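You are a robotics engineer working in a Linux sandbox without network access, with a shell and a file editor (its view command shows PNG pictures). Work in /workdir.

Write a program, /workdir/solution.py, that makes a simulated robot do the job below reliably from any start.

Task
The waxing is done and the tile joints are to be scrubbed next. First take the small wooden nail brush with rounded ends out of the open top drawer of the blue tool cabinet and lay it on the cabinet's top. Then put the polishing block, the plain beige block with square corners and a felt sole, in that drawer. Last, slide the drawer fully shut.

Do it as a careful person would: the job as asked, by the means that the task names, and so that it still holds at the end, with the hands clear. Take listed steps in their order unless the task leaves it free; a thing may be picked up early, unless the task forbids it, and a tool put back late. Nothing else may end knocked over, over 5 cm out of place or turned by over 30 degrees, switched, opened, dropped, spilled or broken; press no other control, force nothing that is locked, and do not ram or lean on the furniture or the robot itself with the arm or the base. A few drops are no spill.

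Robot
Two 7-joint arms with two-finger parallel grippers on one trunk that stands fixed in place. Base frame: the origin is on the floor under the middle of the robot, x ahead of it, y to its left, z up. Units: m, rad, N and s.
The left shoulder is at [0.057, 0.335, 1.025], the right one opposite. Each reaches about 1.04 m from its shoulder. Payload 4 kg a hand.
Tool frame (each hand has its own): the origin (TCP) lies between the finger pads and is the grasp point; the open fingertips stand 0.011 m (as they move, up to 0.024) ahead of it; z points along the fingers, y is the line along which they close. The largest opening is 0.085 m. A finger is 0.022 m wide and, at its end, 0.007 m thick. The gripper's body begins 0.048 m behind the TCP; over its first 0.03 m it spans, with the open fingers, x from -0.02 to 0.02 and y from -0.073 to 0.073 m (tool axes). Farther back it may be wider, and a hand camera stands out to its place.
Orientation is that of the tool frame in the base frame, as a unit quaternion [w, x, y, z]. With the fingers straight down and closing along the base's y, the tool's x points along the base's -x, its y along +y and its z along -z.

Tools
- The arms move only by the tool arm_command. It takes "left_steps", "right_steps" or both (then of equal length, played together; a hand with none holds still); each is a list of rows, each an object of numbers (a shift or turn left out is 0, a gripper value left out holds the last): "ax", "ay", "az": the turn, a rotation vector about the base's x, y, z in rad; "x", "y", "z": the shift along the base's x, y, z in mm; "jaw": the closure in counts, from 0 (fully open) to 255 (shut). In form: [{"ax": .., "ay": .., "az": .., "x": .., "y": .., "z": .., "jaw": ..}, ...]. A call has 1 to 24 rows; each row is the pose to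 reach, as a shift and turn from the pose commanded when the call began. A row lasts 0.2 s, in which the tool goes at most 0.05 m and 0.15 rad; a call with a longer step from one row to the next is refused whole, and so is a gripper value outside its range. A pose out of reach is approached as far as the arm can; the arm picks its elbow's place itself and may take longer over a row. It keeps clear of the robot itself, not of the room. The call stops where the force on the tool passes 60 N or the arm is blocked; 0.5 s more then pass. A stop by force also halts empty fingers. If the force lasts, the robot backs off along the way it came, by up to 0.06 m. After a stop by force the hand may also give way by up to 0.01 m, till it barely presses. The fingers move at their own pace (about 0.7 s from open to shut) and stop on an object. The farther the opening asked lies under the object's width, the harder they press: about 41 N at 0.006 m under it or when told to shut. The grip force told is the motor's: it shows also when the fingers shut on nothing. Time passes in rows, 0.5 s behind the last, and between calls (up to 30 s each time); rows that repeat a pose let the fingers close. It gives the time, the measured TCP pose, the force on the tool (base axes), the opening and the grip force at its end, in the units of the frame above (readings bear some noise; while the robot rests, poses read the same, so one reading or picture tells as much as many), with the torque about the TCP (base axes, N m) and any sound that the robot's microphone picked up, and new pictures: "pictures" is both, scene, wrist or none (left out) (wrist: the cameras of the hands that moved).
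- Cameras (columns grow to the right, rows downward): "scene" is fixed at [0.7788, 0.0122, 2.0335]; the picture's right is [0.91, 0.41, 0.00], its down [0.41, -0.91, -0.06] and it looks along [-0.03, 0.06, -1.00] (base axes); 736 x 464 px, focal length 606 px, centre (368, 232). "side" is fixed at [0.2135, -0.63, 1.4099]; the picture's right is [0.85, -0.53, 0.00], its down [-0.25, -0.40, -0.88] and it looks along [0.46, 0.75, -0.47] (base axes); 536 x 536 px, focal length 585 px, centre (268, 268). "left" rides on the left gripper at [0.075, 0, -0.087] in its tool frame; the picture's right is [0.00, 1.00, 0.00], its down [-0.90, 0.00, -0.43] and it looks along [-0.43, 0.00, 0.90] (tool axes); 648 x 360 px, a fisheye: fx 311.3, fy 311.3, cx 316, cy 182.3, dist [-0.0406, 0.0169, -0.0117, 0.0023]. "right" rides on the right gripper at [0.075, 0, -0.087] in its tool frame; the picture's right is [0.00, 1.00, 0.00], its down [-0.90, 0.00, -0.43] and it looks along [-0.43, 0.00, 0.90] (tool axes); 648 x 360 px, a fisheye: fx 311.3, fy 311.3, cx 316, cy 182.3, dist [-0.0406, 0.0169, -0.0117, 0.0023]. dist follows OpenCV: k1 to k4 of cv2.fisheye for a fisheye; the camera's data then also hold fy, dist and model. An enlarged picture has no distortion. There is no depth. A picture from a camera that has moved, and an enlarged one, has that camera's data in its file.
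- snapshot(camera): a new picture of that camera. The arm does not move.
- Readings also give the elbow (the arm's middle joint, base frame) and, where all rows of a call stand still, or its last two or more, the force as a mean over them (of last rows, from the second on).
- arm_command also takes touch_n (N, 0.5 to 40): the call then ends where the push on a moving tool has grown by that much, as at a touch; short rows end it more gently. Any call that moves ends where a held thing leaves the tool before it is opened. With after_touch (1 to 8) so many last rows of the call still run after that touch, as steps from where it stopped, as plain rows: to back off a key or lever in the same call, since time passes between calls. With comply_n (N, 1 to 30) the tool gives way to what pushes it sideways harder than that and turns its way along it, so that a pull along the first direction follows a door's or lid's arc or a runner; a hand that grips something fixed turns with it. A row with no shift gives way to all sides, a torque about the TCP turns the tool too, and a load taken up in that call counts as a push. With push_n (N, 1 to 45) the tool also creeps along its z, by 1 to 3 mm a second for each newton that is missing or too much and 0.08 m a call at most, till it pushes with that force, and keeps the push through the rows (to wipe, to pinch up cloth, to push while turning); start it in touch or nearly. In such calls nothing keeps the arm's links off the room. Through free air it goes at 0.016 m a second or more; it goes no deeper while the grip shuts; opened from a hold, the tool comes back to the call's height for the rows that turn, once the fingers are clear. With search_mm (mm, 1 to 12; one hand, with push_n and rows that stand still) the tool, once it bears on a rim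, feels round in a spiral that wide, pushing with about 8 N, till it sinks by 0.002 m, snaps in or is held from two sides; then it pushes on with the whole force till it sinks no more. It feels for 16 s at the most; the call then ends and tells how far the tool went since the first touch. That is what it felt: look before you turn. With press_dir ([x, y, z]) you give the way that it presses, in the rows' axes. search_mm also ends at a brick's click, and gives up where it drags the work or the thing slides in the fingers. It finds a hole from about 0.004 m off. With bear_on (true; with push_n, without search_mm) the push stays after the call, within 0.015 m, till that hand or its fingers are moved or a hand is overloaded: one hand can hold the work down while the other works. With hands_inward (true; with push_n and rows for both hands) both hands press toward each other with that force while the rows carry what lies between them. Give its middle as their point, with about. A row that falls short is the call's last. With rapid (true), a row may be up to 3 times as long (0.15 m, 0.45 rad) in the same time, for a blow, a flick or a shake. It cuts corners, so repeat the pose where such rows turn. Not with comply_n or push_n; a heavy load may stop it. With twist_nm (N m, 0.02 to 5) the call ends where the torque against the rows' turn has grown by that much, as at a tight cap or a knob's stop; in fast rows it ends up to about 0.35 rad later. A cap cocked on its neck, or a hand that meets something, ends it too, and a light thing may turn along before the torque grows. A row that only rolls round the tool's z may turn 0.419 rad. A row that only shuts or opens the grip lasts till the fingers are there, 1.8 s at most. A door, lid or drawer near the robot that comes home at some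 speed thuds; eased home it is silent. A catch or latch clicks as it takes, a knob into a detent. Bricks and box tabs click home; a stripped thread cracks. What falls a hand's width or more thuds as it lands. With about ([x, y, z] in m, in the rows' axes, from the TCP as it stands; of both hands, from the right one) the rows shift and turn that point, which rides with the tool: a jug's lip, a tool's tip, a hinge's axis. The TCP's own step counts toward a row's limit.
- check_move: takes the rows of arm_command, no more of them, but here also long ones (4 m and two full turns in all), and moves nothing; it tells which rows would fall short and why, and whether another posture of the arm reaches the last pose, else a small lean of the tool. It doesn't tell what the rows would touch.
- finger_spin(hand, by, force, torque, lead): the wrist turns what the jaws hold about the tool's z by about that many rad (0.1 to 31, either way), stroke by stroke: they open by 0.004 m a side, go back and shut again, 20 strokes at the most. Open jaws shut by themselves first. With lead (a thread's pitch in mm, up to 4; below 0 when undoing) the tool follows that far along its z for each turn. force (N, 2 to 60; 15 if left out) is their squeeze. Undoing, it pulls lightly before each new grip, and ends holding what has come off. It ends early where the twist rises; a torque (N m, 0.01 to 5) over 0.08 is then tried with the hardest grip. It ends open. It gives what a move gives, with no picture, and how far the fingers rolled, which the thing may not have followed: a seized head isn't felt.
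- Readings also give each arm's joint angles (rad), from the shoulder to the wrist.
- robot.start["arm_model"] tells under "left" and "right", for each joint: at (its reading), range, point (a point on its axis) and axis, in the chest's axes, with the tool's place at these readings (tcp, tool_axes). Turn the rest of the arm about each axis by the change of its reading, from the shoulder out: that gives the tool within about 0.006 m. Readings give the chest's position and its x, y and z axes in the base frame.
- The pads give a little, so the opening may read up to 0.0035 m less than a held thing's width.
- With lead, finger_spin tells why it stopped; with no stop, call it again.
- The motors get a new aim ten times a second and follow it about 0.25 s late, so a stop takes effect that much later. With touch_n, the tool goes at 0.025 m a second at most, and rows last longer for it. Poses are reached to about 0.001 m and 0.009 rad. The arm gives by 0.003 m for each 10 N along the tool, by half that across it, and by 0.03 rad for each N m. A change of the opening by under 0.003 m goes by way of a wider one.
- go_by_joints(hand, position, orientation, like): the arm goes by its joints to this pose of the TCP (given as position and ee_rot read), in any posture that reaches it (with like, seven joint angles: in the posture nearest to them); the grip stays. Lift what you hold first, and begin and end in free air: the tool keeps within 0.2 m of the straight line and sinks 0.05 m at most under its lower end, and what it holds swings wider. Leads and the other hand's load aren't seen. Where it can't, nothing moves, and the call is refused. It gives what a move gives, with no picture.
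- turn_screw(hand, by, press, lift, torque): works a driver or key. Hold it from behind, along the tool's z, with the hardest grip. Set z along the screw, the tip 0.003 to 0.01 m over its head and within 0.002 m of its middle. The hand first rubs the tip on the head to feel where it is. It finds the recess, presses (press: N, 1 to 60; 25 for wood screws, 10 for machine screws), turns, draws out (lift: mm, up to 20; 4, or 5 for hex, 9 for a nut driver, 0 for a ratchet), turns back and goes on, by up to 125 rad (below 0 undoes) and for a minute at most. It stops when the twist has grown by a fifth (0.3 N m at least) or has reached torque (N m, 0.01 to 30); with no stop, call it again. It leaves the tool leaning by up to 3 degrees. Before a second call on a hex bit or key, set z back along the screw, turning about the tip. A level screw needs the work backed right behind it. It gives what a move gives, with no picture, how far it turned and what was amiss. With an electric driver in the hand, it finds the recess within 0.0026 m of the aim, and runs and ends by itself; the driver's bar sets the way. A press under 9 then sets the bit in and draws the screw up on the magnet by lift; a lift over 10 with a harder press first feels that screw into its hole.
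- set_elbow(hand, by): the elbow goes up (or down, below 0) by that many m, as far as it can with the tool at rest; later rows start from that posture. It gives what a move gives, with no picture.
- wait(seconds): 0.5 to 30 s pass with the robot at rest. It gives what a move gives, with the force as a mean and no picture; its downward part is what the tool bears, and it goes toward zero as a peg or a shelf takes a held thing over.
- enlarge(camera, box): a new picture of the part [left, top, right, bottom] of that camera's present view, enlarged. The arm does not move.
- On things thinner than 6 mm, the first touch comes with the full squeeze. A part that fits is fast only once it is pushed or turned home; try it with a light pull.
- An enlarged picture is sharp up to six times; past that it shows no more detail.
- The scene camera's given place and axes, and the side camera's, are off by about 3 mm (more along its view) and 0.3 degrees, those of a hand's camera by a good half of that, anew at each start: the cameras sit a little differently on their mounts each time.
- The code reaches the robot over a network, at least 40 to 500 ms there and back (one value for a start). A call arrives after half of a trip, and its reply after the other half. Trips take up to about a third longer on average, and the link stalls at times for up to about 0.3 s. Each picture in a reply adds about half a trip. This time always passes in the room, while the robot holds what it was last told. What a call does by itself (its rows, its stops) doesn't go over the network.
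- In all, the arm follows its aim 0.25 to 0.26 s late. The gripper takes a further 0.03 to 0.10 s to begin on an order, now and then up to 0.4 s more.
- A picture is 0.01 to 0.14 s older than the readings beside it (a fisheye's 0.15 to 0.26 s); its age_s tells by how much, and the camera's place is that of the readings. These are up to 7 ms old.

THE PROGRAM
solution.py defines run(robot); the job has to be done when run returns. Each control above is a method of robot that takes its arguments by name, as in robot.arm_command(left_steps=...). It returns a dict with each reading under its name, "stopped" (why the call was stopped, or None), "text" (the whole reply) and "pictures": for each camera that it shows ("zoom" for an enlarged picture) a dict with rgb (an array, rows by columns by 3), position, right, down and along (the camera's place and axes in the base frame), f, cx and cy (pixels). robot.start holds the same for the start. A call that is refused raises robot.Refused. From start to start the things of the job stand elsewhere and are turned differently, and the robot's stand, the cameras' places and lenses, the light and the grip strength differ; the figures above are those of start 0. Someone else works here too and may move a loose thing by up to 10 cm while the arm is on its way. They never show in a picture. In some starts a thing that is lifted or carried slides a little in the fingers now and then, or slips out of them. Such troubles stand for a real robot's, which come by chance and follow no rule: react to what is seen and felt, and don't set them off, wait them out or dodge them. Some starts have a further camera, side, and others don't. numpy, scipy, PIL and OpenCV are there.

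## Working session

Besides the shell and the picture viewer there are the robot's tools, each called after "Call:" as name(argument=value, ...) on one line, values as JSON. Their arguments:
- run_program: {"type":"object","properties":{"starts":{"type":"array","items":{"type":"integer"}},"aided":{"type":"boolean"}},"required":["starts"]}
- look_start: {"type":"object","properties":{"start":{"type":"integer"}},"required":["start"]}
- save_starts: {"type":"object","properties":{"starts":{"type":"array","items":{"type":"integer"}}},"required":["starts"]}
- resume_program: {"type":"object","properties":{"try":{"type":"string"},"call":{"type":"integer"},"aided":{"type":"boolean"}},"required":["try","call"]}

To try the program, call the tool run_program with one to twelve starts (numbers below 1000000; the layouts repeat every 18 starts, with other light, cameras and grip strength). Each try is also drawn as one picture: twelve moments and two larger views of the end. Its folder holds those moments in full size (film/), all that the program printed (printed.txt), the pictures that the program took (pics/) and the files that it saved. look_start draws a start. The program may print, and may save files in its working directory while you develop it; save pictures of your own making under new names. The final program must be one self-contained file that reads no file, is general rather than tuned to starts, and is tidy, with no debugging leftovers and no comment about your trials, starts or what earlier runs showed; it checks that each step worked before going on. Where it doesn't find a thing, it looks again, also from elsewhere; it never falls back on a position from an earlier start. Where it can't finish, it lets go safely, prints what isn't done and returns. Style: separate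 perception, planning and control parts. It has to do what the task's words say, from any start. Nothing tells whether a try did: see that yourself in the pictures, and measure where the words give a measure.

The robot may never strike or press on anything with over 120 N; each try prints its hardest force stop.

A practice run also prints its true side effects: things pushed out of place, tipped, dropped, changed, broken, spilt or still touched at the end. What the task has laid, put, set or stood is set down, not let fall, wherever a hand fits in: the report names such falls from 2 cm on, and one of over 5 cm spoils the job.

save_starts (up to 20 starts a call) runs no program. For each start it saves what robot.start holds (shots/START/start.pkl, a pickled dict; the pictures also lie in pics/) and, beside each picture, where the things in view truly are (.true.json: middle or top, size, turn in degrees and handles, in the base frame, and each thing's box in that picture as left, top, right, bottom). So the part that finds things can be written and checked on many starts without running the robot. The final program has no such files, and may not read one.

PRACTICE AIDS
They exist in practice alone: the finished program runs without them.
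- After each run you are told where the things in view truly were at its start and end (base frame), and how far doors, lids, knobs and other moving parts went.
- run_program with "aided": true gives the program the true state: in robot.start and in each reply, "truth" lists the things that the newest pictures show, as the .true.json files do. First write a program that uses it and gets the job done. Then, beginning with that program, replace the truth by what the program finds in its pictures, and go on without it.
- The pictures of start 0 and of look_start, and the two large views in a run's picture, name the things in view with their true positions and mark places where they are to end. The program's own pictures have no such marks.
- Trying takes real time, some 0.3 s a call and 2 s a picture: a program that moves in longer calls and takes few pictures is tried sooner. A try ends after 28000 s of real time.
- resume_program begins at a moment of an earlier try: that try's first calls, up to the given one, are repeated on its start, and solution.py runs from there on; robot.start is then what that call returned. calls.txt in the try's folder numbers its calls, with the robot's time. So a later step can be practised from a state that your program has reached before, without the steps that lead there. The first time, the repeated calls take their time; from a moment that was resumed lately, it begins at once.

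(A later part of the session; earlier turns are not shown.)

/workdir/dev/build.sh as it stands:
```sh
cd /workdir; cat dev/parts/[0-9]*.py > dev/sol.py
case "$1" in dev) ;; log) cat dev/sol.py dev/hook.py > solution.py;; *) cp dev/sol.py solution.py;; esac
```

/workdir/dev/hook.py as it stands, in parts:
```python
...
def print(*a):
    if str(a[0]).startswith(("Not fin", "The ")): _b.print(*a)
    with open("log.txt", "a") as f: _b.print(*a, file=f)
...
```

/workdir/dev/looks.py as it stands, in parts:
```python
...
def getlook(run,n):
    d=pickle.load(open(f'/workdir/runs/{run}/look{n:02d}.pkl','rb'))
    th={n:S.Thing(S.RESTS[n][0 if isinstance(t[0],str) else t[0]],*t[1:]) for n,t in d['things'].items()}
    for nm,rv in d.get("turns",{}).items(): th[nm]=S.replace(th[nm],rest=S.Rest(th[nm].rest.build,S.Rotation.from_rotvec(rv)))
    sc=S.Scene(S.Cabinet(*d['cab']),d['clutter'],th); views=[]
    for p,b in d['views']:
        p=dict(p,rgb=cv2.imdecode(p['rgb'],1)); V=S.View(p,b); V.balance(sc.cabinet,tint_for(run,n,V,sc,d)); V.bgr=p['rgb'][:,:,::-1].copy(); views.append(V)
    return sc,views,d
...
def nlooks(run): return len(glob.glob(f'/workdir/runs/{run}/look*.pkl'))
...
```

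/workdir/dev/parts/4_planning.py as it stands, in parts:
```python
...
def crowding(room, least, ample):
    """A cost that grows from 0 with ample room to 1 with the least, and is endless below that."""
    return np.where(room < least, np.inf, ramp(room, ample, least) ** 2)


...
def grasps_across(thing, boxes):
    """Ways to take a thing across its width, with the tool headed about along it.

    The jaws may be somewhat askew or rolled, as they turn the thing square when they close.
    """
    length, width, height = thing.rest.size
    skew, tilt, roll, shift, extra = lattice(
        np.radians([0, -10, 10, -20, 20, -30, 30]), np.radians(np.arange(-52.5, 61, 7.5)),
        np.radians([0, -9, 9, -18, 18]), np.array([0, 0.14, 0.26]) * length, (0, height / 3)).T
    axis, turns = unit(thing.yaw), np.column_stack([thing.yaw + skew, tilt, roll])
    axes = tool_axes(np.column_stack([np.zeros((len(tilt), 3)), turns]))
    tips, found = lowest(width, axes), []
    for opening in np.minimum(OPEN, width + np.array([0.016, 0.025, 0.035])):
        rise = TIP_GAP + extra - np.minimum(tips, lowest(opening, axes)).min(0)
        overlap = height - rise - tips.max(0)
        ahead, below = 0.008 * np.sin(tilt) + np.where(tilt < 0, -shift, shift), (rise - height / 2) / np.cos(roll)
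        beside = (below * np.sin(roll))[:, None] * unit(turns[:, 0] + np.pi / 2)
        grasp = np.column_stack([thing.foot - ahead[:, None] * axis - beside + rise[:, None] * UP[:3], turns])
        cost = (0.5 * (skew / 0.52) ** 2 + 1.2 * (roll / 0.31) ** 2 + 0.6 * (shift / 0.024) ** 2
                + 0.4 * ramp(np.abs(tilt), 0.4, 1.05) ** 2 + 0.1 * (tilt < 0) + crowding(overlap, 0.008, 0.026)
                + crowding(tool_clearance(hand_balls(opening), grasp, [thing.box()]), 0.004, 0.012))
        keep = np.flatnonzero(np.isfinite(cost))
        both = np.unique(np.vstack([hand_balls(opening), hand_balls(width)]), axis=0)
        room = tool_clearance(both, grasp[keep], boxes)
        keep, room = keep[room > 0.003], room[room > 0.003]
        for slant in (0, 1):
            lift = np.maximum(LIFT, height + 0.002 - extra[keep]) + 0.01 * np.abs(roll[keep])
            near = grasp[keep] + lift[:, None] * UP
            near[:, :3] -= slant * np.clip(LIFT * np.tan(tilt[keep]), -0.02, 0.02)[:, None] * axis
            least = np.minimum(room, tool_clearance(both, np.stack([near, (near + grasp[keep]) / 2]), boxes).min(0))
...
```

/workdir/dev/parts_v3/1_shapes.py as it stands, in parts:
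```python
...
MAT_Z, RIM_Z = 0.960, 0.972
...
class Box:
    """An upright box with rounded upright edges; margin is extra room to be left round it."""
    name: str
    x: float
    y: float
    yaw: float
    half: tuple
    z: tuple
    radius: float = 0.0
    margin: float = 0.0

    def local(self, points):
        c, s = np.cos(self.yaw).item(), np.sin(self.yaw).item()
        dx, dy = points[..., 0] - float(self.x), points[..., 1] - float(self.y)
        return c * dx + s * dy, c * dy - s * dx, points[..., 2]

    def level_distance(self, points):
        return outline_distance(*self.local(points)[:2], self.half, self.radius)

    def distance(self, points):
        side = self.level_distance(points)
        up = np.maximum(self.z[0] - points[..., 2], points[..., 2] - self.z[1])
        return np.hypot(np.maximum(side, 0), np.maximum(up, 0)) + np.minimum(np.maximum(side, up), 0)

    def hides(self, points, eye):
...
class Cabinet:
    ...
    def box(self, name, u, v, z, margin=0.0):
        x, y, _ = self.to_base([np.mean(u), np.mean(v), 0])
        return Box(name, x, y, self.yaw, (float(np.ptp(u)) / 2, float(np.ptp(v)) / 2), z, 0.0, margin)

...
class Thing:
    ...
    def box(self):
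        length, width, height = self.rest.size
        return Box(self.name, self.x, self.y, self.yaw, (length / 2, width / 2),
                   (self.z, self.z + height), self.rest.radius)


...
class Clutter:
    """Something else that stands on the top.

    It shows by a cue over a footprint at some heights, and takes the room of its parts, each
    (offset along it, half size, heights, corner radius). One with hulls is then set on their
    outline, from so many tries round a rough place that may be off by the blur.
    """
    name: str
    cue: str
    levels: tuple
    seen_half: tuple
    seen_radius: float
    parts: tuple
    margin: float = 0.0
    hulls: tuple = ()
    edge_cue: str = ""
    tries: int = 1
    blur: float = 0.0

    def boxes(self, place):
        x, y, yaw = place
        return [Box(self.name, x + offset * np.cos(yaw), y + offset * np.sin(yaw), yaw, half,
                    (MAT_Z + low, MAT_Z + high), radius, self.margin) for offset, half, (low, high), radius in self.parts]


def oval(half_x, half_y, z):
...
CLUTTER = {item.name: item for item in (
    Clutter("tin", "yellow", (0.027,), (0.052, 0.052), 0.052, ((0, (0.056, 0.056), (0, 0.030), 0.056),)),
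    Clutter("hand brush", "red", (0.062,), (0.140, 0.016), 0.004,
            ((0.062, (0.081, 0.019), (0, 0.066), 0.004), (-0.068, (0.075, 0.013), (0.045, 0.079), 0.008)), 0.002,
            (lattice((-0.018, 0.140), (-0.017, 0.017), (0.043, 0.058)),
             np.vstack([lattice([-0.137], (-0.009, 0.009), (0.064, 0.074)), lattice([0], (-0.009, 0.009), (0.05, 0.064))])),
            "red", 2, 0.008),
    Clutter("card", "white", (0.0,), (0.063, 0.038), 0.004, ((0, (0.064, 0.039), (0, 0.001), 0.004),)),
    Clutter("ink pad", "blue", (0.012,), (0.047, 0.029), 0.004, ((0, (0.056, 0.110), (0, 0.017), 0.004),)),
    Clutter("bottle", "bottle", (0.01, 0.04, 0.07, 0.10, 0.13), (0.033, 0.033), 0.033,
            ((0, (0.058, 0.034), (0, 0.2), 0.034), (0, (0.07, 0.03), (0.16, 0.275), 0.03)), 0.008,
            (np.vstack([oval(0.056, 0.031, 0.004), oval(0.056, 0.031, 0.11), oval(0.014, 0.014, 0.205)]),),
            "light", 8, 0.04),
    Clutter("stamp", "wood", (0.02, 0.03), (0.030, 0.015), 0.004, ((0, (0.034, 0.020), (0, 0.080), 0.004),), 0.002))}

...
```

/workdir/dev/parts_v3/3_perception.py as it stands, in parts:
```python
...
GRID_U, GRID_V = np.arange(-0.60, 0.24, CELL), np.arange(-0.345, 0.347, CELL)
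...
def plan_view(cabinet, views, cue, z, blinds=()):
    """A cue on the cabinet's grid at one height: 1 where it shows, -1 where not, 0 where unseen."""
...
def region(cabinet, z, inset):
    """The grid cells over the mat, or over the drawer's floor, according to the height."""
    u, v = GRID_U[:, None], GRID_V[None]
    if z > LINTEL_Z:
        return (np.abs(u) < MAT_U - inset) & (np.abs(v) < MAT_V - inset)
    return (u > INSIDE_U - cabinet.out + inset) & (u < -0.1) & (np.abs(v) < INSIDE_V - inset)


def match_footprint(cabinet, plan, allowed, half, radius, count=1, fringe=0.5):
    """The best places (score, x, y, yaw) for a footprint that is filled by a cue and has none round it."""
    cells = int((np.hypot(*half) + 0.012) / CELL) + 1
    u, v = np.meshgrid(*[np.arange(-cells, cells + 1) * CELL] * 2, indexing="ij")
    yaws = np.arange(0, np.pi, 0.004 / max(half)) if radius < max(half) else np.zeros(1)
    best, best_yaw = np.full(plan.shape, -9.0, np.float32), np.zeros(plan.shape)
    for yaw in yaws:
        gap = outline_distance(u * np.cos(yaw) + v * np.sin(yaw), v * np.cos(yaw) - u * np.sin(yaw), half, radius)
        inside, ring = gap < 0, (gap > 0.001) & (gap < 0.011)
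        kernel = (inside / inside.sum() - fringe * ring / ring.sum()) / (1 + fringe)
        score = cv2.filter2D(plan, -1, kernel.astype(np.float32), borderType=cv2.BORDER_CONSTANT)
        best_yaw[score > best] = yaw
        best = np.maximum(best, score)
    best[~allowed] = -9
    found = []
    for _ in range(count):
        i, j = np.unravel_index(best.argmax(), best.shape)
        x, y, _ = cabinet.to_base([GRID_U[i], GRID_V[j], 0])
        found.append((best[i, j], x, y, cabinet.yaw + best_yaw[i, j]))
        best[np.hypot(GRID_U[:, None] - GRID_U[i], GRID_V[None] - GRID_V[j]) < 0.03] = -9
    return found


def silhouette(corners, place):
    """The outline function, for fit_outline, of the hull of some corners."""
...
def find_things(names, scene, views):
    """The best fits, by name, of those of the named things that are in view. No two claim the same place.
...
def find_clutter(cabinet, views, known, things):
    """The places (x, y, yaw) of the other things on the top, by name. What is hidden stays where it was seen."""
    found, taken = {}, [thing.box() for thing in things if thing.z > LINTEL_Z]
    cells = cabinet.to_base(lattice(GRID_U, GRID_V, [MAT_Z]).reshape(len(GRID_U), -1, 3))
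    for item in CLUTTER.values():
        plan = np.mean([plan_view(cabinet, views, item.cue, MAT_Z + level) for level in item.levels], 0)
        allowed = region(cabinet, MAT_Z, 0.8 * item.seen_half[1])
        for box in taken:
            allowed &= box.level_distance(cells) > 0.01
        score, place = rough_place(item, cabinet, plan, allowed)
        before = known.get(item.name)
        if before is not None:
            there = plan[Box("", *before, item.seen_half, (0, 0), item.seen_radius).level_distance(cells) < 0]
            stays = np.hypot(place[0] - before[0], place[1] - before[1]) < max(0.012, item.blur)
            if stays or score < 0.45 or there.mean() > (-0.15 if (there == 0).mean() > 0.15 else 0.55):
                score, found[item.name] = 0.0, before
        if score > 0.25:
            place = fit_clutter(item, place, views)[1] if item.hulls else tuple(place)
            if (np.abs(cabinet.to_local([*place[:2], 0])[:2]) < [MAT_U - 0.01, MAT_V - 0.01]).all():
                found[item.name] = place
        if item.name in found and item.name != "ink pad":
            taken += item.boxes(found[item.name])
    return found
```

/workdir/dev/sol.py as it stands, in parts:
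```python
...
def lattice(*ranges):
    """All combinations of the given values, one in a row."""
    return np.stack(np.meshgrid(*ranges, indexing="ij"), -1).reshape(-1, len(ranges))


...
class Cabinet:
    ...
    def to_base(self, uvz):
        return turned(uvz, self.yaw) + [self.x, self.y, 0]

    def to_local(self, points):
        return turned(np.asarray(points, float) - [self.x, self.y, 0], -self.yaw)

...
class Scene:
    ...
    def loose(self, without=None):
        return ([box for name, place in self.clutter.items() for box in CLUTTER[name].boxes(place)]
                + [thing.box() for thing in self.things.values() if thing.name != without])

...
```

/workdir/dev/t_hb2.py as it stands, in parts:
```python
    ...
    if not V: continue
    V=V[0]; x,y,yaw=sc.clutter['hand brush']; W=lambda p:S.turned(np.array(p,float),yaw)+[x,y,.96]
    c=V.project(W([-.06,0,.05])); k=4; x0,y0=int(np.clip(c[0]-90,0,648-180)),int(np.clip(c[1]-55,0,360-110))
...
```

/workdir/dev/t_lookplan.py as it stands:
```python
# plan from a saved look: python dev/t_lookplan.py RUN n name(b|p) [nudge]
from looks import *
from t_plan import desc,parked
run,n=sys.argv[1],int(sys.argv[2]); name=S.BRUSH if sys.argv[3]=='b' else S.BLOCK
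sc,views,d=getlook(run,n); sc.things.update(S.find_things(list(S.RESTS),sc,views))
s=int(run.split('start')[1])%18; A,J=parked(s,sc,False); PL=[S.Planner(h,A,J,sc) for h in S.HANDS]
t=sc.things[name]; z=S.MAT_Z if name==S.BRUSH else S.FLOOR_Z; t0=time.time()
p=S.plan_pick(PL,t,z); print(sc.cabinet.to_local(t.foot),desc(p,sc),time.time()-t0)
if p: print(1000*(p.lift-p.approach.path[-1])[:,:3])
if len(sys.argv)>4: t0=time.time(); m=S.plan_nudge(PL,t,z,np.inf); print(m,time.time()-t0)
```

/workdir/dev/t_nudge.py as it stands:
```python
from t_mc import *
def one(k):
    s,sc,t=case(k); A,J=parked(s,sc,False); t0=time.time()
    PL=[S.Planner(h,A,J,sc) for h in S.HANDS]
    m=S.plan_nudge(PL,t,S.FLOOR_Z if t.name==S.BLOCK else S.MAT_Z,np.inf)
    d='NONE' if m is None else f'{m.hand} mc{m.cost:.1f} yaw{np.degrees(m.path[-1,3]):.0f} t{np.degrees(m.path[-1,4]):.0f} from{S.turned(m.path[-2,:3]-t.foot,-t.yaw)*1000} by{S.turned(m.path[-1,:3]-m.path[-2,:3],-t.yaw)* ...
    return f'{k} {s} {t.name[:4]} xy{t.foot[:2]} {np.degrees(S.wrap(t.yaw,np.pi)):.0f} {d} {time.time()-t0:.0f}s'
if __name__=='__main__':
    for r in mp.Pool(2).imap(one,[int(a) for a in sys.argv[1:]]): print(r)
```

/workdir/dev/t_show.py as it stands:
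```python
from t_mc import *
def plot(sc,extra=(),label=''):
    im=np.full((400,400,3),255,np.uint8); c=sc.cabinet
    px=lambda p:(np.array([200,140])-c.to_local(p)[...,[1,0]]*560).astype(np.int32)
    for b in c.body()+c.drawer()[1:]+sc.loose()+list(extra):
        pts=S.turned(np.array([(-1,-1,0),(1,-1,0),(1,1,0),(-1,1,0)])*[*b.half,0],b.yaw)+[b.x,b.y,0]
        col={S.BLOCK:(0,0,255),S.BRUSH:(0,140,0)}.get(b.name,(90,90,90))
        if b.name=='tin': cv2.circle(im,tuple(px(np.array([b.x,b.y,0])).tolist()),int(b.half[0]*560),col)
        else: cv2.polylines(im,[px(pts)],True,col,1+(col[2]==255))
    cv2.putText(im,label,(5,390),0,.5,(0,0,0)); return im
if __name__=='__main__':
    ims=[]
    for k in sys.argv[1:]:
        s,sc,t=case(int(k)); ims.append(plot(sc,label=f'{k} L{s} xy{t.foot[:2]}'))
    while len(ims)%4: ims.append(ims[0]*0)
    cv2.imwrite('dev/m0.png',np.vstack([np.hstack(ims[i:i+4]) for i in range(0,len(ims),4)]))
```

View /workdir/dev/m0.png

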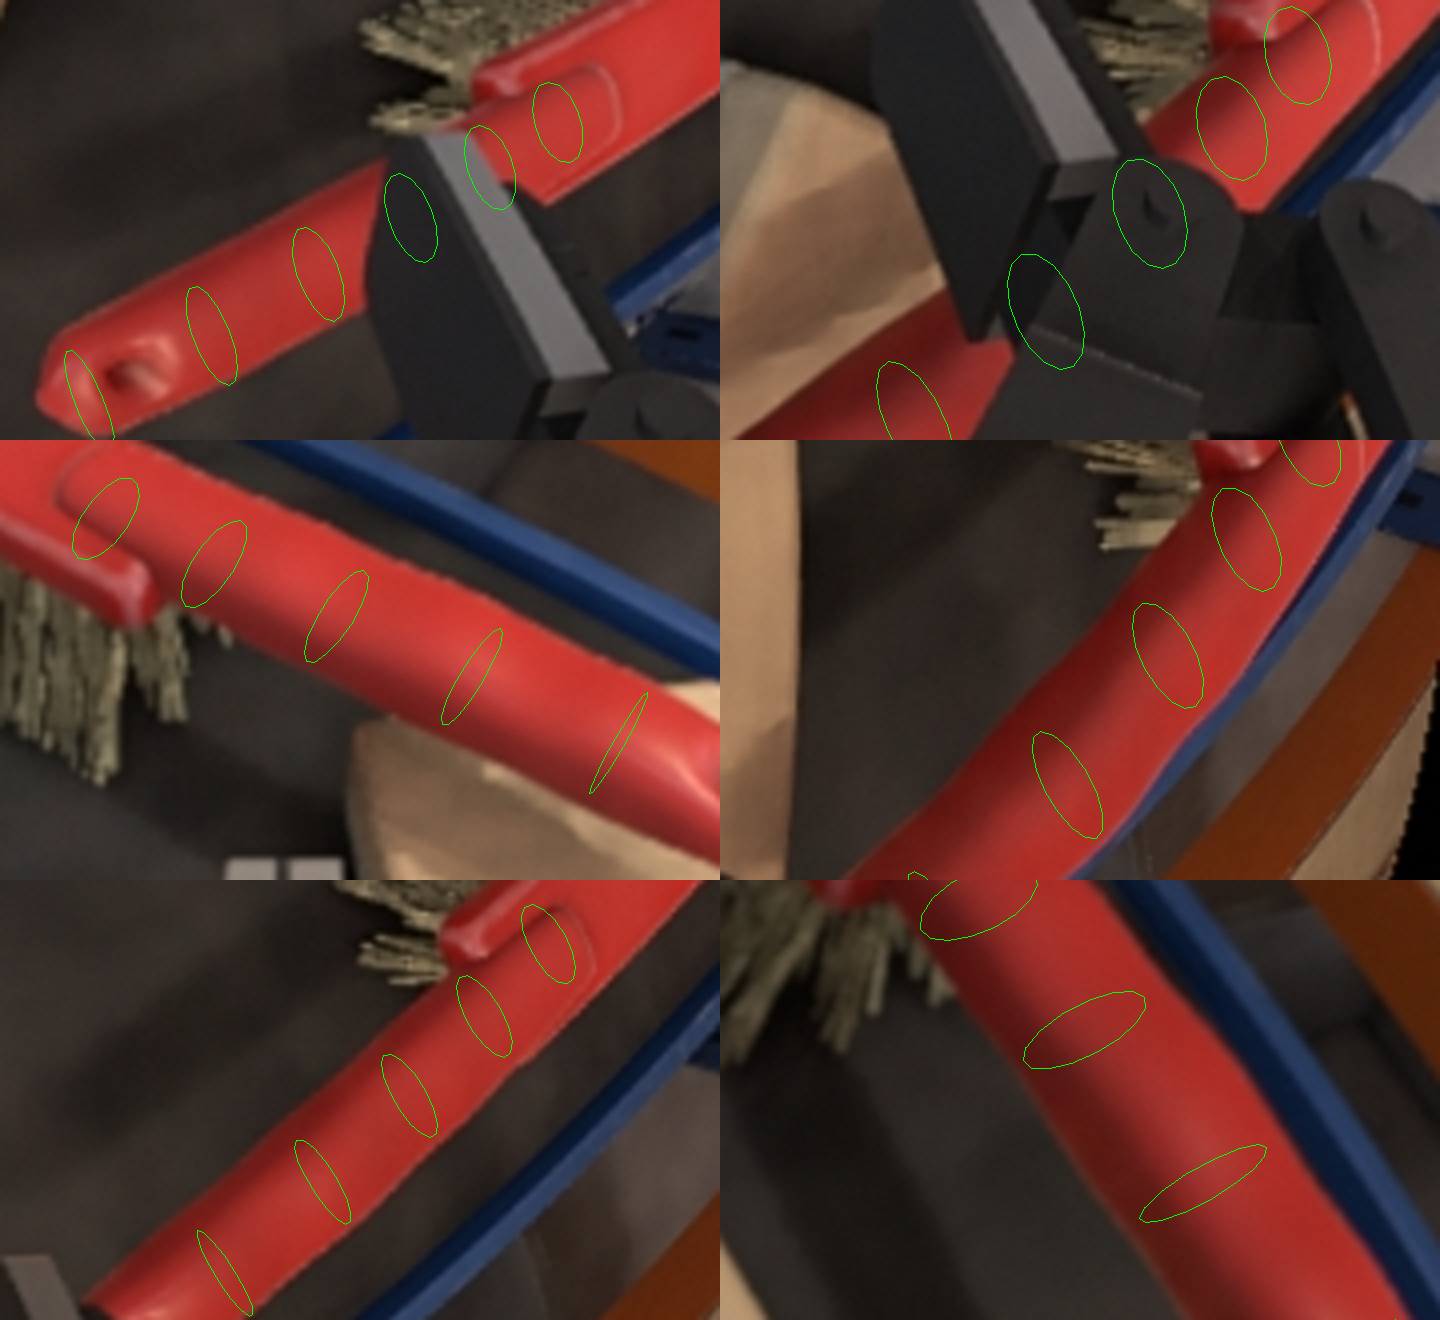

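```bash
cd /workdir; export OMP_NUM_THREADS=1; cat > dev/ed.py <<'E'
class Ed:
    def __init__(s,p): s.p='/workdir/dev/parts/'+p if not p.startswith('/') else p; s.s=open(s.p).read()
    def rep(s,a,b):
        assert s.s.count(a)==1,(s.s.count(a),a); s.s=s.s.replace(a,b); open(s.p,'w').write(s.s)
E
python - <<'E'
import sys; sys.path.insert(0,'dev')
from ed import Ed
e=Ed('1_shapes.py')
e.rep('''    """An upright box with rounded upright edges; margin is extra room to be left round it."""''',
'''    """An upright box. radius rounds its upright edges and bevel its level ones; margin is extra room to leave."""''')
e.rep('''    margin: float = 0.0

    def local''','''    margin: float = 0.0
    bevel: float = 0.0

    def local''')
e.rep('''        side = self.level_distance(points)
        up = np.maximum(self.z[0] - points[..., 2], points[..., 2] - self.z[1])
        return np.hypot(np.maximum(side, 0), np.maximum(up, 0)) + np.minimum(np.maximum(side, up), 0)
''','''        side = self.level_distance(points) + self.bevel
        up = np.maximum(self.z[0] - points[..., 2], points[..., 2] - self.z[1]) + self.bevel
        return np.hypot(np.maximum(side, 0), np.maximum(up, 0)) + np.minimum(np.maximum(side, up), 0) - self.bevel
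''')
e.rep('''    (offset along it, half size, heights, corner radius). One with hulls is then set on their
''','''    (offset along it, half size, heights, radius, bevel). One with hulls is then set on their
''')
e.rep('''        return [Box(self.name, x + offset * np.cos(yaw), y + offset * np.sin(yaw), yaw, half,
                    (MAT_Z + low, MAT_Z + high), radius, self.margin) for offset, half, (low, high), radius in self.parts]
''','''        return [Box(self.name, x + offset * np.cos(yaw), y + offset * np.sin(yaw), yaw, half,
                    (MAT_Z + low, MAT_Z + high), radius, self.margin, bevel)
                for offset, half, (low, high), radius, bevel in self.parts]
''')
e.rep("(0, 0.030), 0.056),)","(0, 0.030), 0.056, 0),)")
e.rep('''((0.062, (0.081, 0.019), (0, 0.066), 0.004), (-0.068, (0.075, 0.013), (0.045, 0.079), 0.008)), 0.002,
''','''((0.062, (0.081, 0.019), (0, 0.062), 0.004, 0.003), (-0.025, (0.035, 0.013), (0.045, 0.067), 0.008, 0.009),
             (-0.072, (0.033, 0.013), (0.051, 0.073), 0.008, 0.009),
             (-0.114, (0.029, 0.013), (0.056, 0.078), 0.010, 0.009)), 0.002,
''')
e.rep("(0, 0.001), 0.004),)","(0, 0.001), 0.004, 0),)")
e.rep("(0, 0.017), 0.004),)","(0, 0.017), 0.004, 0),)")
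e.rep("(0, 0.2), 0.034), (0, (0.07, 0.03), (0.16, 0.275), 0.03))","(0, 0.2), 0.034, 0), (0, (0.07, 0.03), (0.16, 0.275), 0.03, 0))")
e.rep("(0, 0.080), 0.004),), 0.002))}","(0, 0.080), 0.004, 0),),\n            0.002))}")
e=Ed('4_planning.py')
e.rep("np.array([0, 0.14, 0.26]) * length","np.array([0, 0.14, 0.26, 0.37]) * length")
e.rep('''crowding(overlap, 0.008, 0.026)
''','''crowding(overlap, 0.008, 0.026)
                + crowding(length / 2 - shift - np.abs(np.tan(skew)) * width / 2, 0.003, 0.006)
''')
E
sh dev/build.sh dev; python dev/t_lookplan.py 017_start205 11 p; python dev/t_lookplan.py 017_start205 13 p n;  python dev/t_lookplan.py 016_start10 11 p
cat > dev/t_mc2.py <<'E'
from t_mc import *
if __name__=='__main__':
    R=mp.Pool(2).map(one,[int(a) for a in sys.argv[1:]])
    print([(r[0],round(float(r[5]),1)) for r in R]); print(np.mean([r[6] for r in R]))
E
python dev/t_mc2.py 15 37 39 41 42 52 84 109 113 114 115 120 123 124 147 149 151 155 158 180 181 190 192 194
```

```text
[-0.11 -0.26  0.96] r c5.8 yaw54 sk10 t30 r-18 ah34 z35 o85 -> [-339. -193.] yaw23 h1.038 mc0.4 2.5783896446228027
[[-56.29  32.5    4.  ]
 [-56.29  32.5   43.14]]
[-0.12 -0.28  0.96] r c5.9 yaw54 sk10 t22 r-18 ah24 z35 o85 -> [-330. -189.] yaw23 h1.038 mc0.2 2.563978910446167
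[[-56.29  32.5    4.  ]
 [-56.29  32.5   43.14]]
Motion(hand='right', posture=array([ 0.37,  0.53, -0.  ,  1.38,  0.85,  0.65, -1.18]), path=array([[ 0.76, -0.2 ,  1.08, -0.26,  0.87,  0.  ],
       [ 0.8 , -0.21,  1.03, -0.26,  0.87,  0.  ],
       [ 0.8 , -0.21,  0.99, -0.26,  0.87,  0.  ],
       [ 0.8 , -0.19,  0.99, -0.26,  0.87,  0.  ]]), cost=np.float64(1.8632437737180383)) 21.66009259223938
[-0.13 -0.22  0.96] r c3.6 yaw-142 sk20 t0 r9 ah21 z30 o85 -> [-325. -170.] yaw33 h1.048 mc0.2 8.248106956481934
[[38.97 22.5   4.  ]
 [38.97 22.5  41.57]]
[(15, inf), (37, inf), (39, inf), (41, 6.9), (42, inf), (52, inf), (84, inf), (109, 8.4), (113, 7.5), (114, inf), (115, inf), (120, inf), (123, inf), (124, inf), (147, 6.5), (149, inf), (151, 4.6), (155, 5.2), (158, 5.4), (180, 6.0), (181, inf), (190, 7.8), (192, 4.2), (194, inf)]
2.351586172978083
```

```bash
cd /workdir; export OMP_NUM_THREADS=1; python dev/t_nudge.py 15 37 39 41 42 52 84 109 114 115 120 123 124 149 181 194; grep -n -B1 -A12 "^\[.*look6 " runs/017_start199/log.txt | cut -c1-200
```

```text
15 15 poli xy[0.8 0.6] 50 left mc0.2 yaw-7 t40 from[65.48 -0.63 29.66] by[-22.43 -13.75   0.  ] 16s
37 1 poli xy[ 0.91 -0.01] 64 left mc0.1 yaw-24 t60 from[-29.48  58.66  25.73] by[  0.   -43.86   0.  ] 33s
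39 3 poli xy[ 0.87 -0.07] 4 left mc0.9 yaw-50 t60 from[27.12 55.37 25.73] by[-31.83 -51.92   0.  ] 58s
41 5 poli xy[ 0.89 -0.07] 52 right mc1.0 yaw20 t40 from[ -6.09 -50.28  29.66] by[-13.77  22.47   0.  ] 19s
42 6 poli xy[ 0.88 -0.17] 4 NONE 6s
52 16 poli xy[ 0.99 -0.01] -70 NONE 9s
84 12 poli xy[ 0.97 -0.02] -84 left mc0.0 yaw-22 t60 from[-18.14 -56.85  25.73] by[13.11 21.38  0.  ] 15s
109 1 poli xy[0.97 0.01] 64 left mc0.2 yaw-18 t60 from[16.69 58.82 25.73] by[ 13.52 -22.04   0.  ] 33s
114 6 poli xy[ 0.88 -0.15] 4 left mc4.0 yaw-53 t60 from[18.73 55.72 25.73] by[  0.   -24.62   0.  ] 15s
115 7 poli xy[ 0.9  -0.11] 51 NONE 15s
120 12 poli xy[0.97 0.02] -84 left mc0.0 yaw-22 t60 from[ 10.76 -56.9   25.73] by[13.11 21.39  0.  ] 31s
123 15 poli xy[0.81 0.61] 50 left mc0.7 yaw-6 t50 from[64.47 -4.36 27.98] by[-20.7  -12.69   0.  ] 12s
124 16 poli xy[0.99 0.01] -70 NONE 10s
149 5 poli xy[ 0.96 -0.06] 52 right mc0.6 yaw19 t50 from[ -5.5  -49.29  27.98] by[-12.7   20.72   0.  ] 10s
181 1 poli xy[ 0.85 -0.03] 64 left mc0.3 yaw-52 t60 from[-20.64  56.8   25.73] by[  0.   -42.79   0.  ] 38s
194 14 poli xy[ 1.03 -0.  ] 3 NONE 8s
13-[82] grasp 0s -> True
14:[85] look6 1.1s ['P0 [-0.015 -0.11   0.96 ] yaw64.2 q1.00 ERR(1.6,0.6,0.2)'] {}
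15-    feel True miss [ 0.039 -0.642 29.657] F[-0.1, -0.6, 0.6] stopped in row 6 (left hand): touch open 0.0361 
16-    PLAY FAILED miss [0.139 1.458 9.957] None open 0.0361 F[-2.3, -0.1, 6.3] q[-0.003  0.953  0.414  0.698 -0.449  0.878  0.182] {}
17-    feel False miss [0.139 1.458 9.957] F[-2.3, -0.1, 6.3]  open 0.0361 
18-    jaws left 0.071 -> 0.0701 F[-0.3, -0.2, 0.1] grip 0.1
19-    PLAY FAILED miss [-0.661 -1.642 -9.743] None open 0.0701 F[0.0, 0.3, -0.3] q[-0.016  0.974  0.426  0.579 -0.435  0.998  0.141] {}
20-[106] set_down 0s -> True
21-[106] carry 1s -> True
22-[108] look7 1.1s ['N0 [-0.016  0.289  0.96 ] yaw10.5 q0.86 ERR(-0.7,2.5,3.5) z0.986 tilt13', 'P0 [-0.015 -0.11   0.96 ] yaw64.2 q0.96 ERR(1.6,0.5,0.2)'] {}
23-[111] look8 1.1s ['N0 [-0.016  0.289  0.96 ] yaw10.4 q0.86 ERR(-0.6,2.5,3.4) z0.986 tilt13', 'P0 [-0.014 -0.11   0.96 ] yaw64.2 q0.96 ERR(1.6,0.6,0.2)'] {}
24-[111] PLAN 1.5s right c2.7 yaw44 sk-20 t53 r-9 ah6 z29 o85 -> [0.607 0.057 0.881 0.623]
25-    travel True 1 off [ 0.178 -0.008  0.159  0.007  0.014 -0.002 -0.01 ] None
26-[128] look9 3.4s ['N0 [-0.017  0.29   0.96 ] yaw12.7 q0.59 ERR(-1.4,4.2,5.7) z0.986 tilt13', 'P0 [-0.015 -0.11   0.96 ] yaw64.2 q1.00 ERR(1.6,0.6,0.2)'] {'stamp': [0.036, 0.258, 84]}
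```

View /workdir/runs/017_start199/film.png

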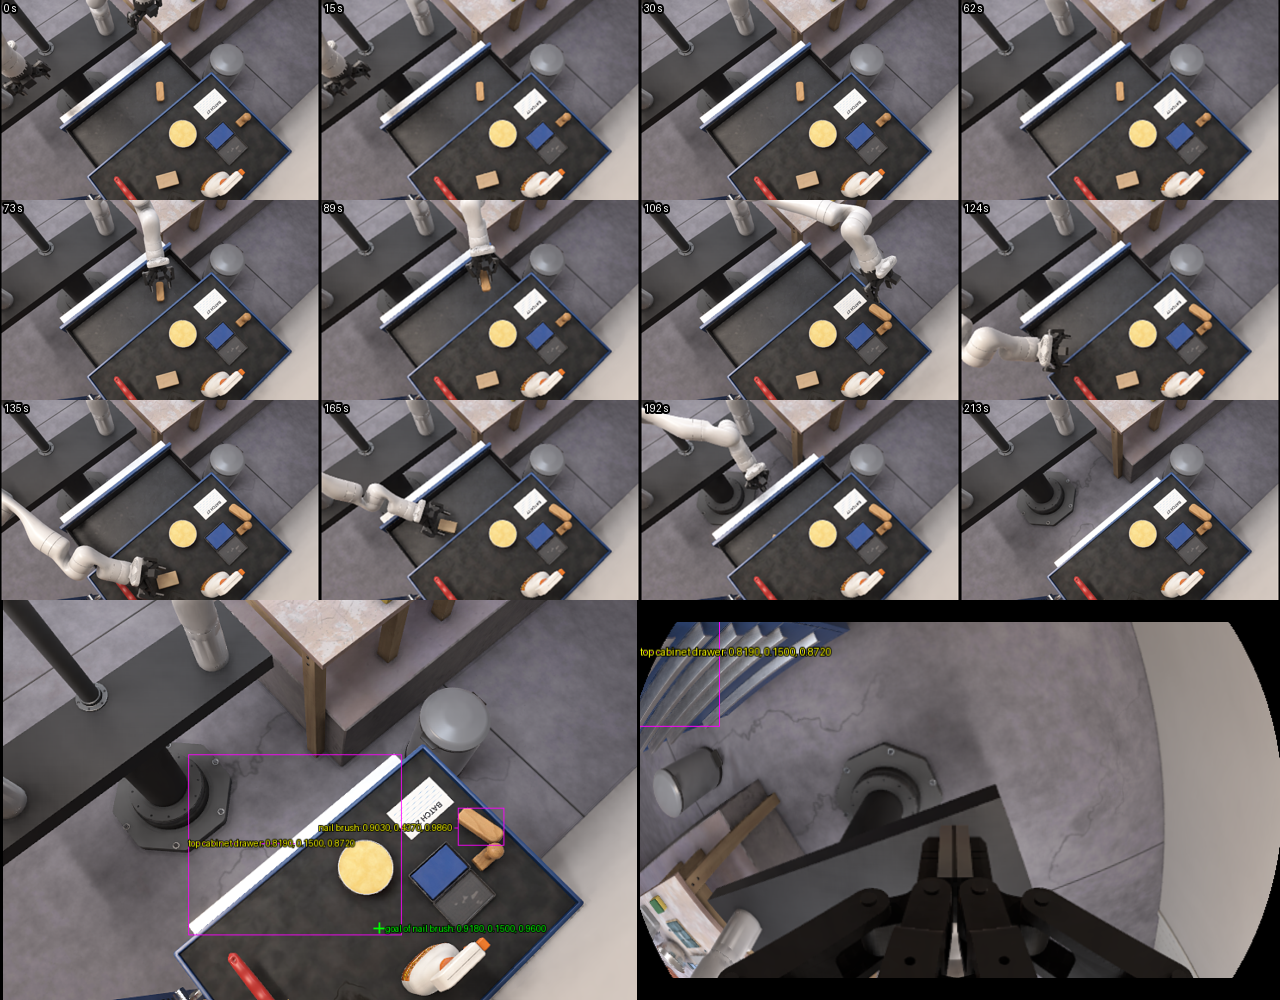

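```bash
cd /workdir; export OMP_NUM_THREADS=1; grep -o "^\[[0-9]*\] look[0-9]*\|'stamp': [^]]*\]" runs/017_start199/log.txt | tr '\n' ' ' | cut -c1-400; echo; for d in runs/01[4-7]*; do echo -n "$(basename $d) "; awk '/PLAN/{exit} {print}' $d/log.txt | grep -o "'[a-z ]*': \[[^]]*\]" | sed "s/'//g" | awk -F: '{a[$1]=$2} END{n=0; for(k in a) n++; printf "%d stamp%s card%s ink%s\n", n, a["stamp"],a["card"],a["ink pad"]}'; done; python dev/looks.py 017_start199 1 2 3
```

```text
[4] look1 'stamp': [0.012, 0.282, 84] [40] look2 'stamp': [0.198, -0.018, 92] [44] look3 [68] look4 [74] look5 [85] look6 [108] look7 [111] look8 [128] look9 'stamp': [0.036, 0.258, 84] [136] look10 [148] look11 [170] look12 

014_start1 6 stamp [0.009, 0.279, 84] card [-0.126, 0.234, 91] ink [-0.003, 0.168, 88]
014_start2 6 stamp [0.075, 0.246, 84] card [-0.063, 0.201, 91] ink [0.06, 0.132, 88]
014_start3 5 stamp [0.06, 0.246, 92] card [-0.075, 0.201, 91] ink [0.045, 0.126, 88]
014_start8 6 stamp [0.057, 0.246, 92] card [-0.078, 0.201, 91] ink [0.045, 0.135, 98]
015_start10 6 stamp [0.009, 0.18, 92] card [-0.126, 0.132, 91] ink [-0.003, 0.057, 88]
015_start11 6 stamp [0.009, 0.171, 92] card [-0.126, 0.123, 91] ink [-0.003, 0.054, 88]
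015_start12 6 stamp [-0.021, 0.246, 92] card [-0.156, 0.201, 91] ink [-0.036, 0.129, 88]
015_start13 6 stamp [0.066, 0.249, 92] card [-0.072, 0.201, 91] ink [0.051, 0.132, 88]
015_start14 6 stamp [0.009, 0.297, 92] card [-0.126, 0.249, 91] ink [-0.003, 0.177, 88]
015_start15 6 stamp [0.006, 0.183, 92] card [-0.126, 0.138, 91] ink [-0.003, 0.066, 88]
015_start16 6 stamp [-0.048, 0.246, 84] card [-0.18, 0.201, 91] ink [-0.06, 0.129, 88]
015_start17 6 stamp [0.069, 0.246, 92] card [-0.066, 0.201, 91] ink [0.057, 0.129, 88]
016_start10 6 stamp [0.009, 0.18, 92] card [-0.126, 0.132, 91] ink [-0.003, 0.057, 98]
016_start12 6 stamp [-0.021, 0.246, 92] card [-0.156, 0.201, 91] ink [-0.033, 0.129, 88]
016_start16 6 stamp [-0.048, 0.246, 92] card [-0.18, 0.201, 91] ink [-0.06, 0.129, 88]
017_start198 6 stamp [0.006, 0.21, 84] card [-0.126, 0.165, 91] ink [-0.003, 0.096, 88]
017_start199 6 stamp [0.198, -0.018, 92] card [-0.126, 0.234, 91] ink [-0.003, 0.162, 88]
017_start200 6 stamp [0.075, 0.246, 84] card [-0.06, 0.201, 91] ink [0.06, 0.132, 88]
017_start201 6 stamp [0.06, 0.249, 92] card [-0.075, 0.201, 91] ink [0.048, 0.138, 88]
017_start202 6 stamp [-0.033, 0.246, 92] card [-0.171, 0.198, 91] ink [-0.048, 0.129, 88]
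017_start203 6 stamp [0.009, 0.171, 92] card [-0.126, 0.123, 91] ink [-0.003, 0.051, 88]
017_start204 6 stamp [0.009, 0.198, 92] card [-0.126, 0.153, 91] ink [-0.003, 0.081, 88]
017_start205 6 stamp [0.069, 0.246, 92] card [-0.066, 0.201, 91] ink [0.057, 0.129, 88]
017_start206 6 stamp [0.057, 0.249, 92] card [-0.078, 0.201, 91] ink [0.045, 0.126, 98]
```

View /workdir/dev/m0.png

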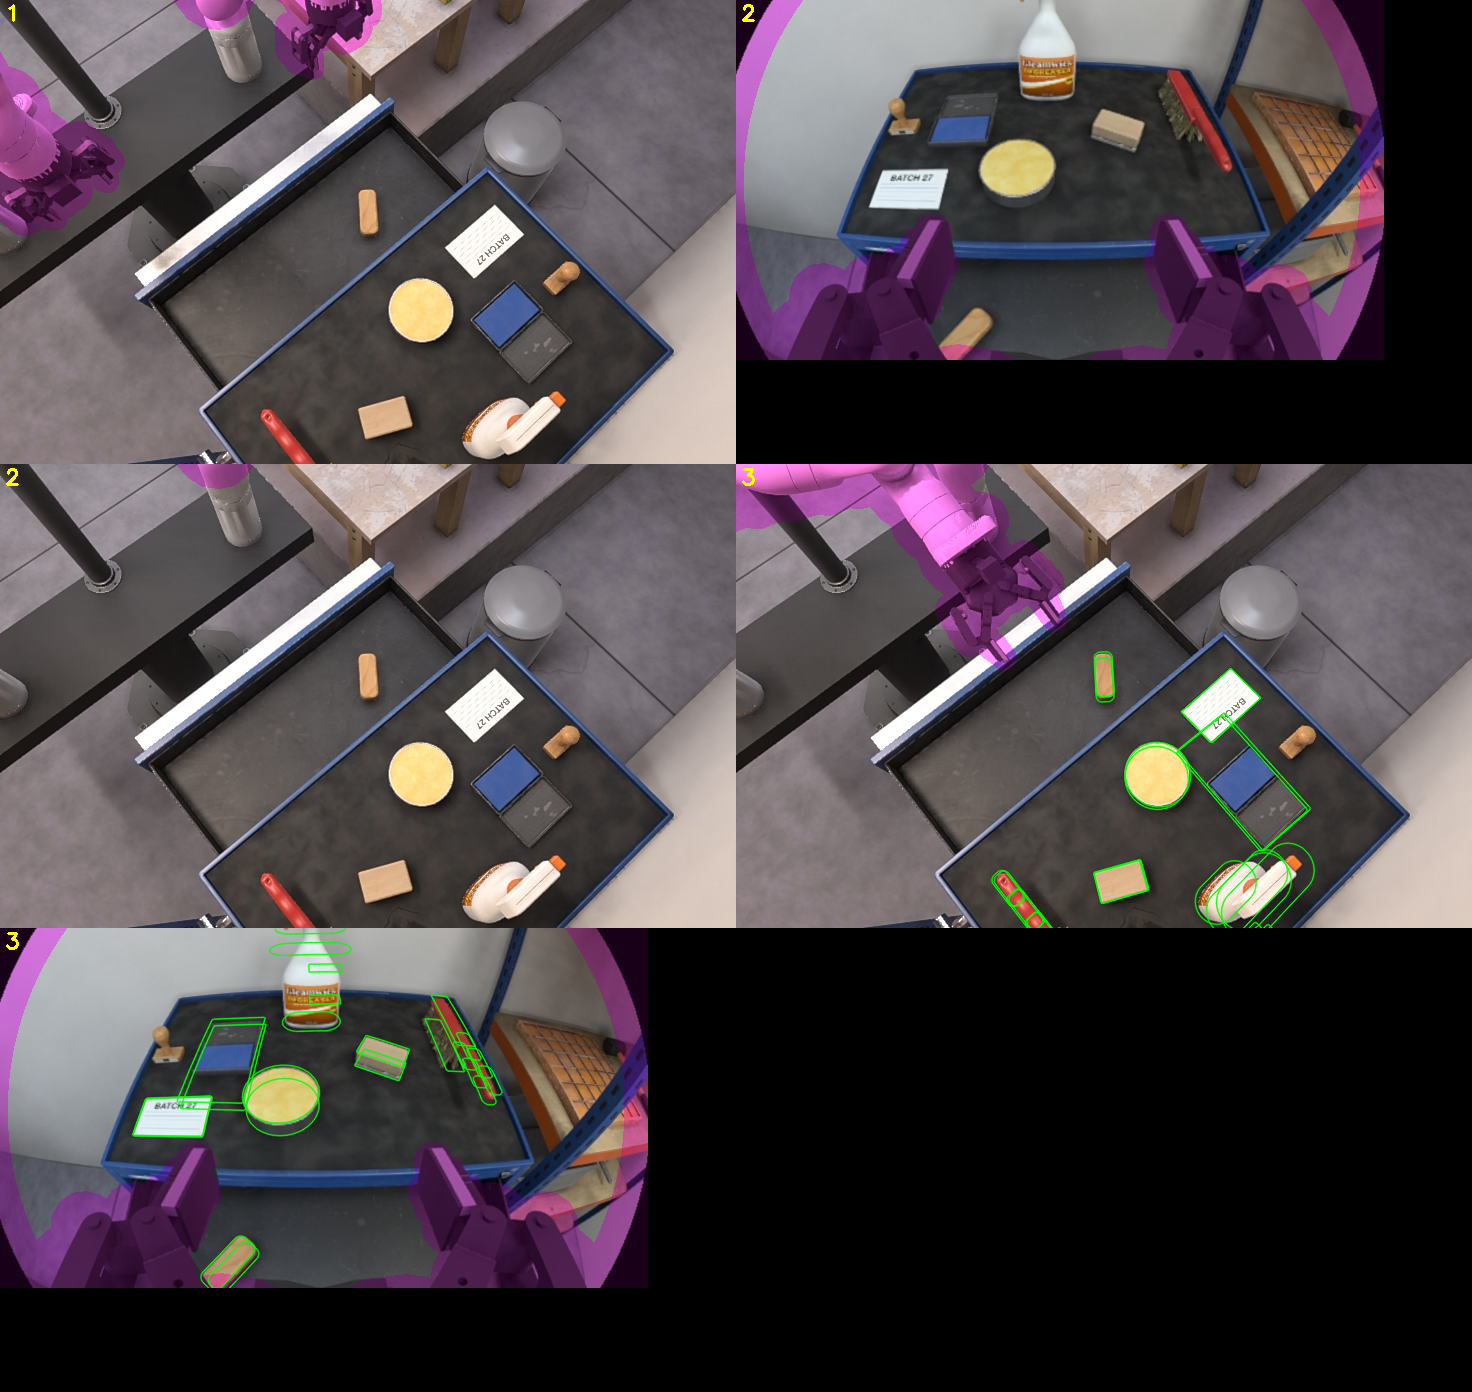

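```bash
cd /workdir; export OMP_NUM_THREADS=1; python - <<'E'
import sys; sys.path.insert(0,'dev')
from ed import Ed
e=Ed('3_perception.py')
e.rep('''        plan = np.mean([plan_view(cabinet, views, item.cue, MAT_Z + level) for level in item.levels], 0)
''','''        blinds = [box for box in taken if box.z[1] > MAT_Z + max(item.levels)]
        plan = np.mean([plan_view(cabinet, views, item.cue, MAT_Z + level, blinds) for level in item.levels], 0)
''')
e.s+='''
def unexplained(scene, views):
    """The grid cells of the top that no view shows as bare mat, although nothing is known to stand there."""
    cabinet = scene.cabinet
    cells = cabinet.to_base(lattice(GRID_U, GRID_V, [MAT_Z]).reshape(len(GRID_U), -1, 3))
    odd = region(cabinet, MAT_Z, 0.008) & np.all([plan_view(cabinet, [view], "dark", MAT_Z) <= 0 for view in views], 0)
    for box in scene.loose():
        odd &= box.level_distance(cells) > 0.012
    return cv2.morphologyEx(odd.astype(np.uint8), cv2.MORPH_OPEN, np.ones((5, 5))) > 0

'''
e.s=e.s.replace("    return found\n\n\ndef unexplained","    return found\n\n\ndef unexplained")
open(e.p,'w').write(e.s)
E
tail -18 dev/parts/3_perception.py | cat -A | cut -c1-60 | head -8; sh dev/build.sh dev
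cat > dev/t_clut.py <<'E'
from looks import *
import multiprocessing as mp
def one(run):
    sc,views,d=getlook(run,2); sc.clutter={}; sc.things=S.find_things(list(S.RESTS),sc,views)
    cl=sc.clutter=S.find_clutter(sc.cabinet,views,{},sc.things.values()); L={k:sc.cabinet.to_local([*p[:2],0])[:2] for k,p in cl.items()}
    msg=[]
    for a,b,off in (('stamp','card',(.135,.046)),('ink pad','card',(.123,-.071)),('bottle','tin',(.219,-.041))):
        if a not in L or b not in L: msg.append(f'{a if a not in L else b} missing')
        elif np.linalg.norm(L[a]-L[b]-off)>.012: msg.append(f'{a} off {np.round(1000*(L[a]-L[b]-off))}')
    if 'hand brush' not in L or np.linalg.norm(L['hand brush']-[-.008,-.25])>.008: msg.append(f'hb {L.get("hand brush")}')
    odd=S.unexplained(sc,views); sc.clutter={k:v for k,v in cl.items() if k!='stamp'}; odd2=S.unexplained(sc,views)
    im=np.dstack([odd*255,odd2*160,S.region(sc.cabinet,.96,0)*60]).astype(np.uint8)[::-1,::-1][:160].copy(); cv2.putText(im,run[:3]+run[9:],(5,150),0,.5,(255,255,255))
    return run,msg,im
if __name__=='__main__':
    runs=[os.path.basename(p) for a in sys.argv[1:] for p in sorted(glob.glob('/workdir/runs/'+a))]; ims=[]
    for run,msg,im in mp.Pool(2).imap(one,[r for r in runs if nlooks(r)>2]):
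        ims.append(im)
        if msg: print(run,msg)
    print(len(ims))
    while len(ims)%6: ims.append(ims[0]*0)
    cv2.imwrite('dev/m0.png',np.vstack([np.hstack(ims[i:i+6]) for i in range(0,len(ims),6)]))
E
python dev/t_clut.py '009*' '01[4-7]*'
```

```text
            place = fit_clutter(item, place, views)[1] if it
            if (np.abs(cabinet.to_local([*place[:2], 0])[:2]
                found[item.name] = place$
        if item.name in found and item.name != "ink pad":$
            taken += item.boxes(found[item.name])$
    return found$
$
$
009_start3 ['bottle missing']
009_start7 ['bottle missing']
014_start3 ['bottle missing']
32
```

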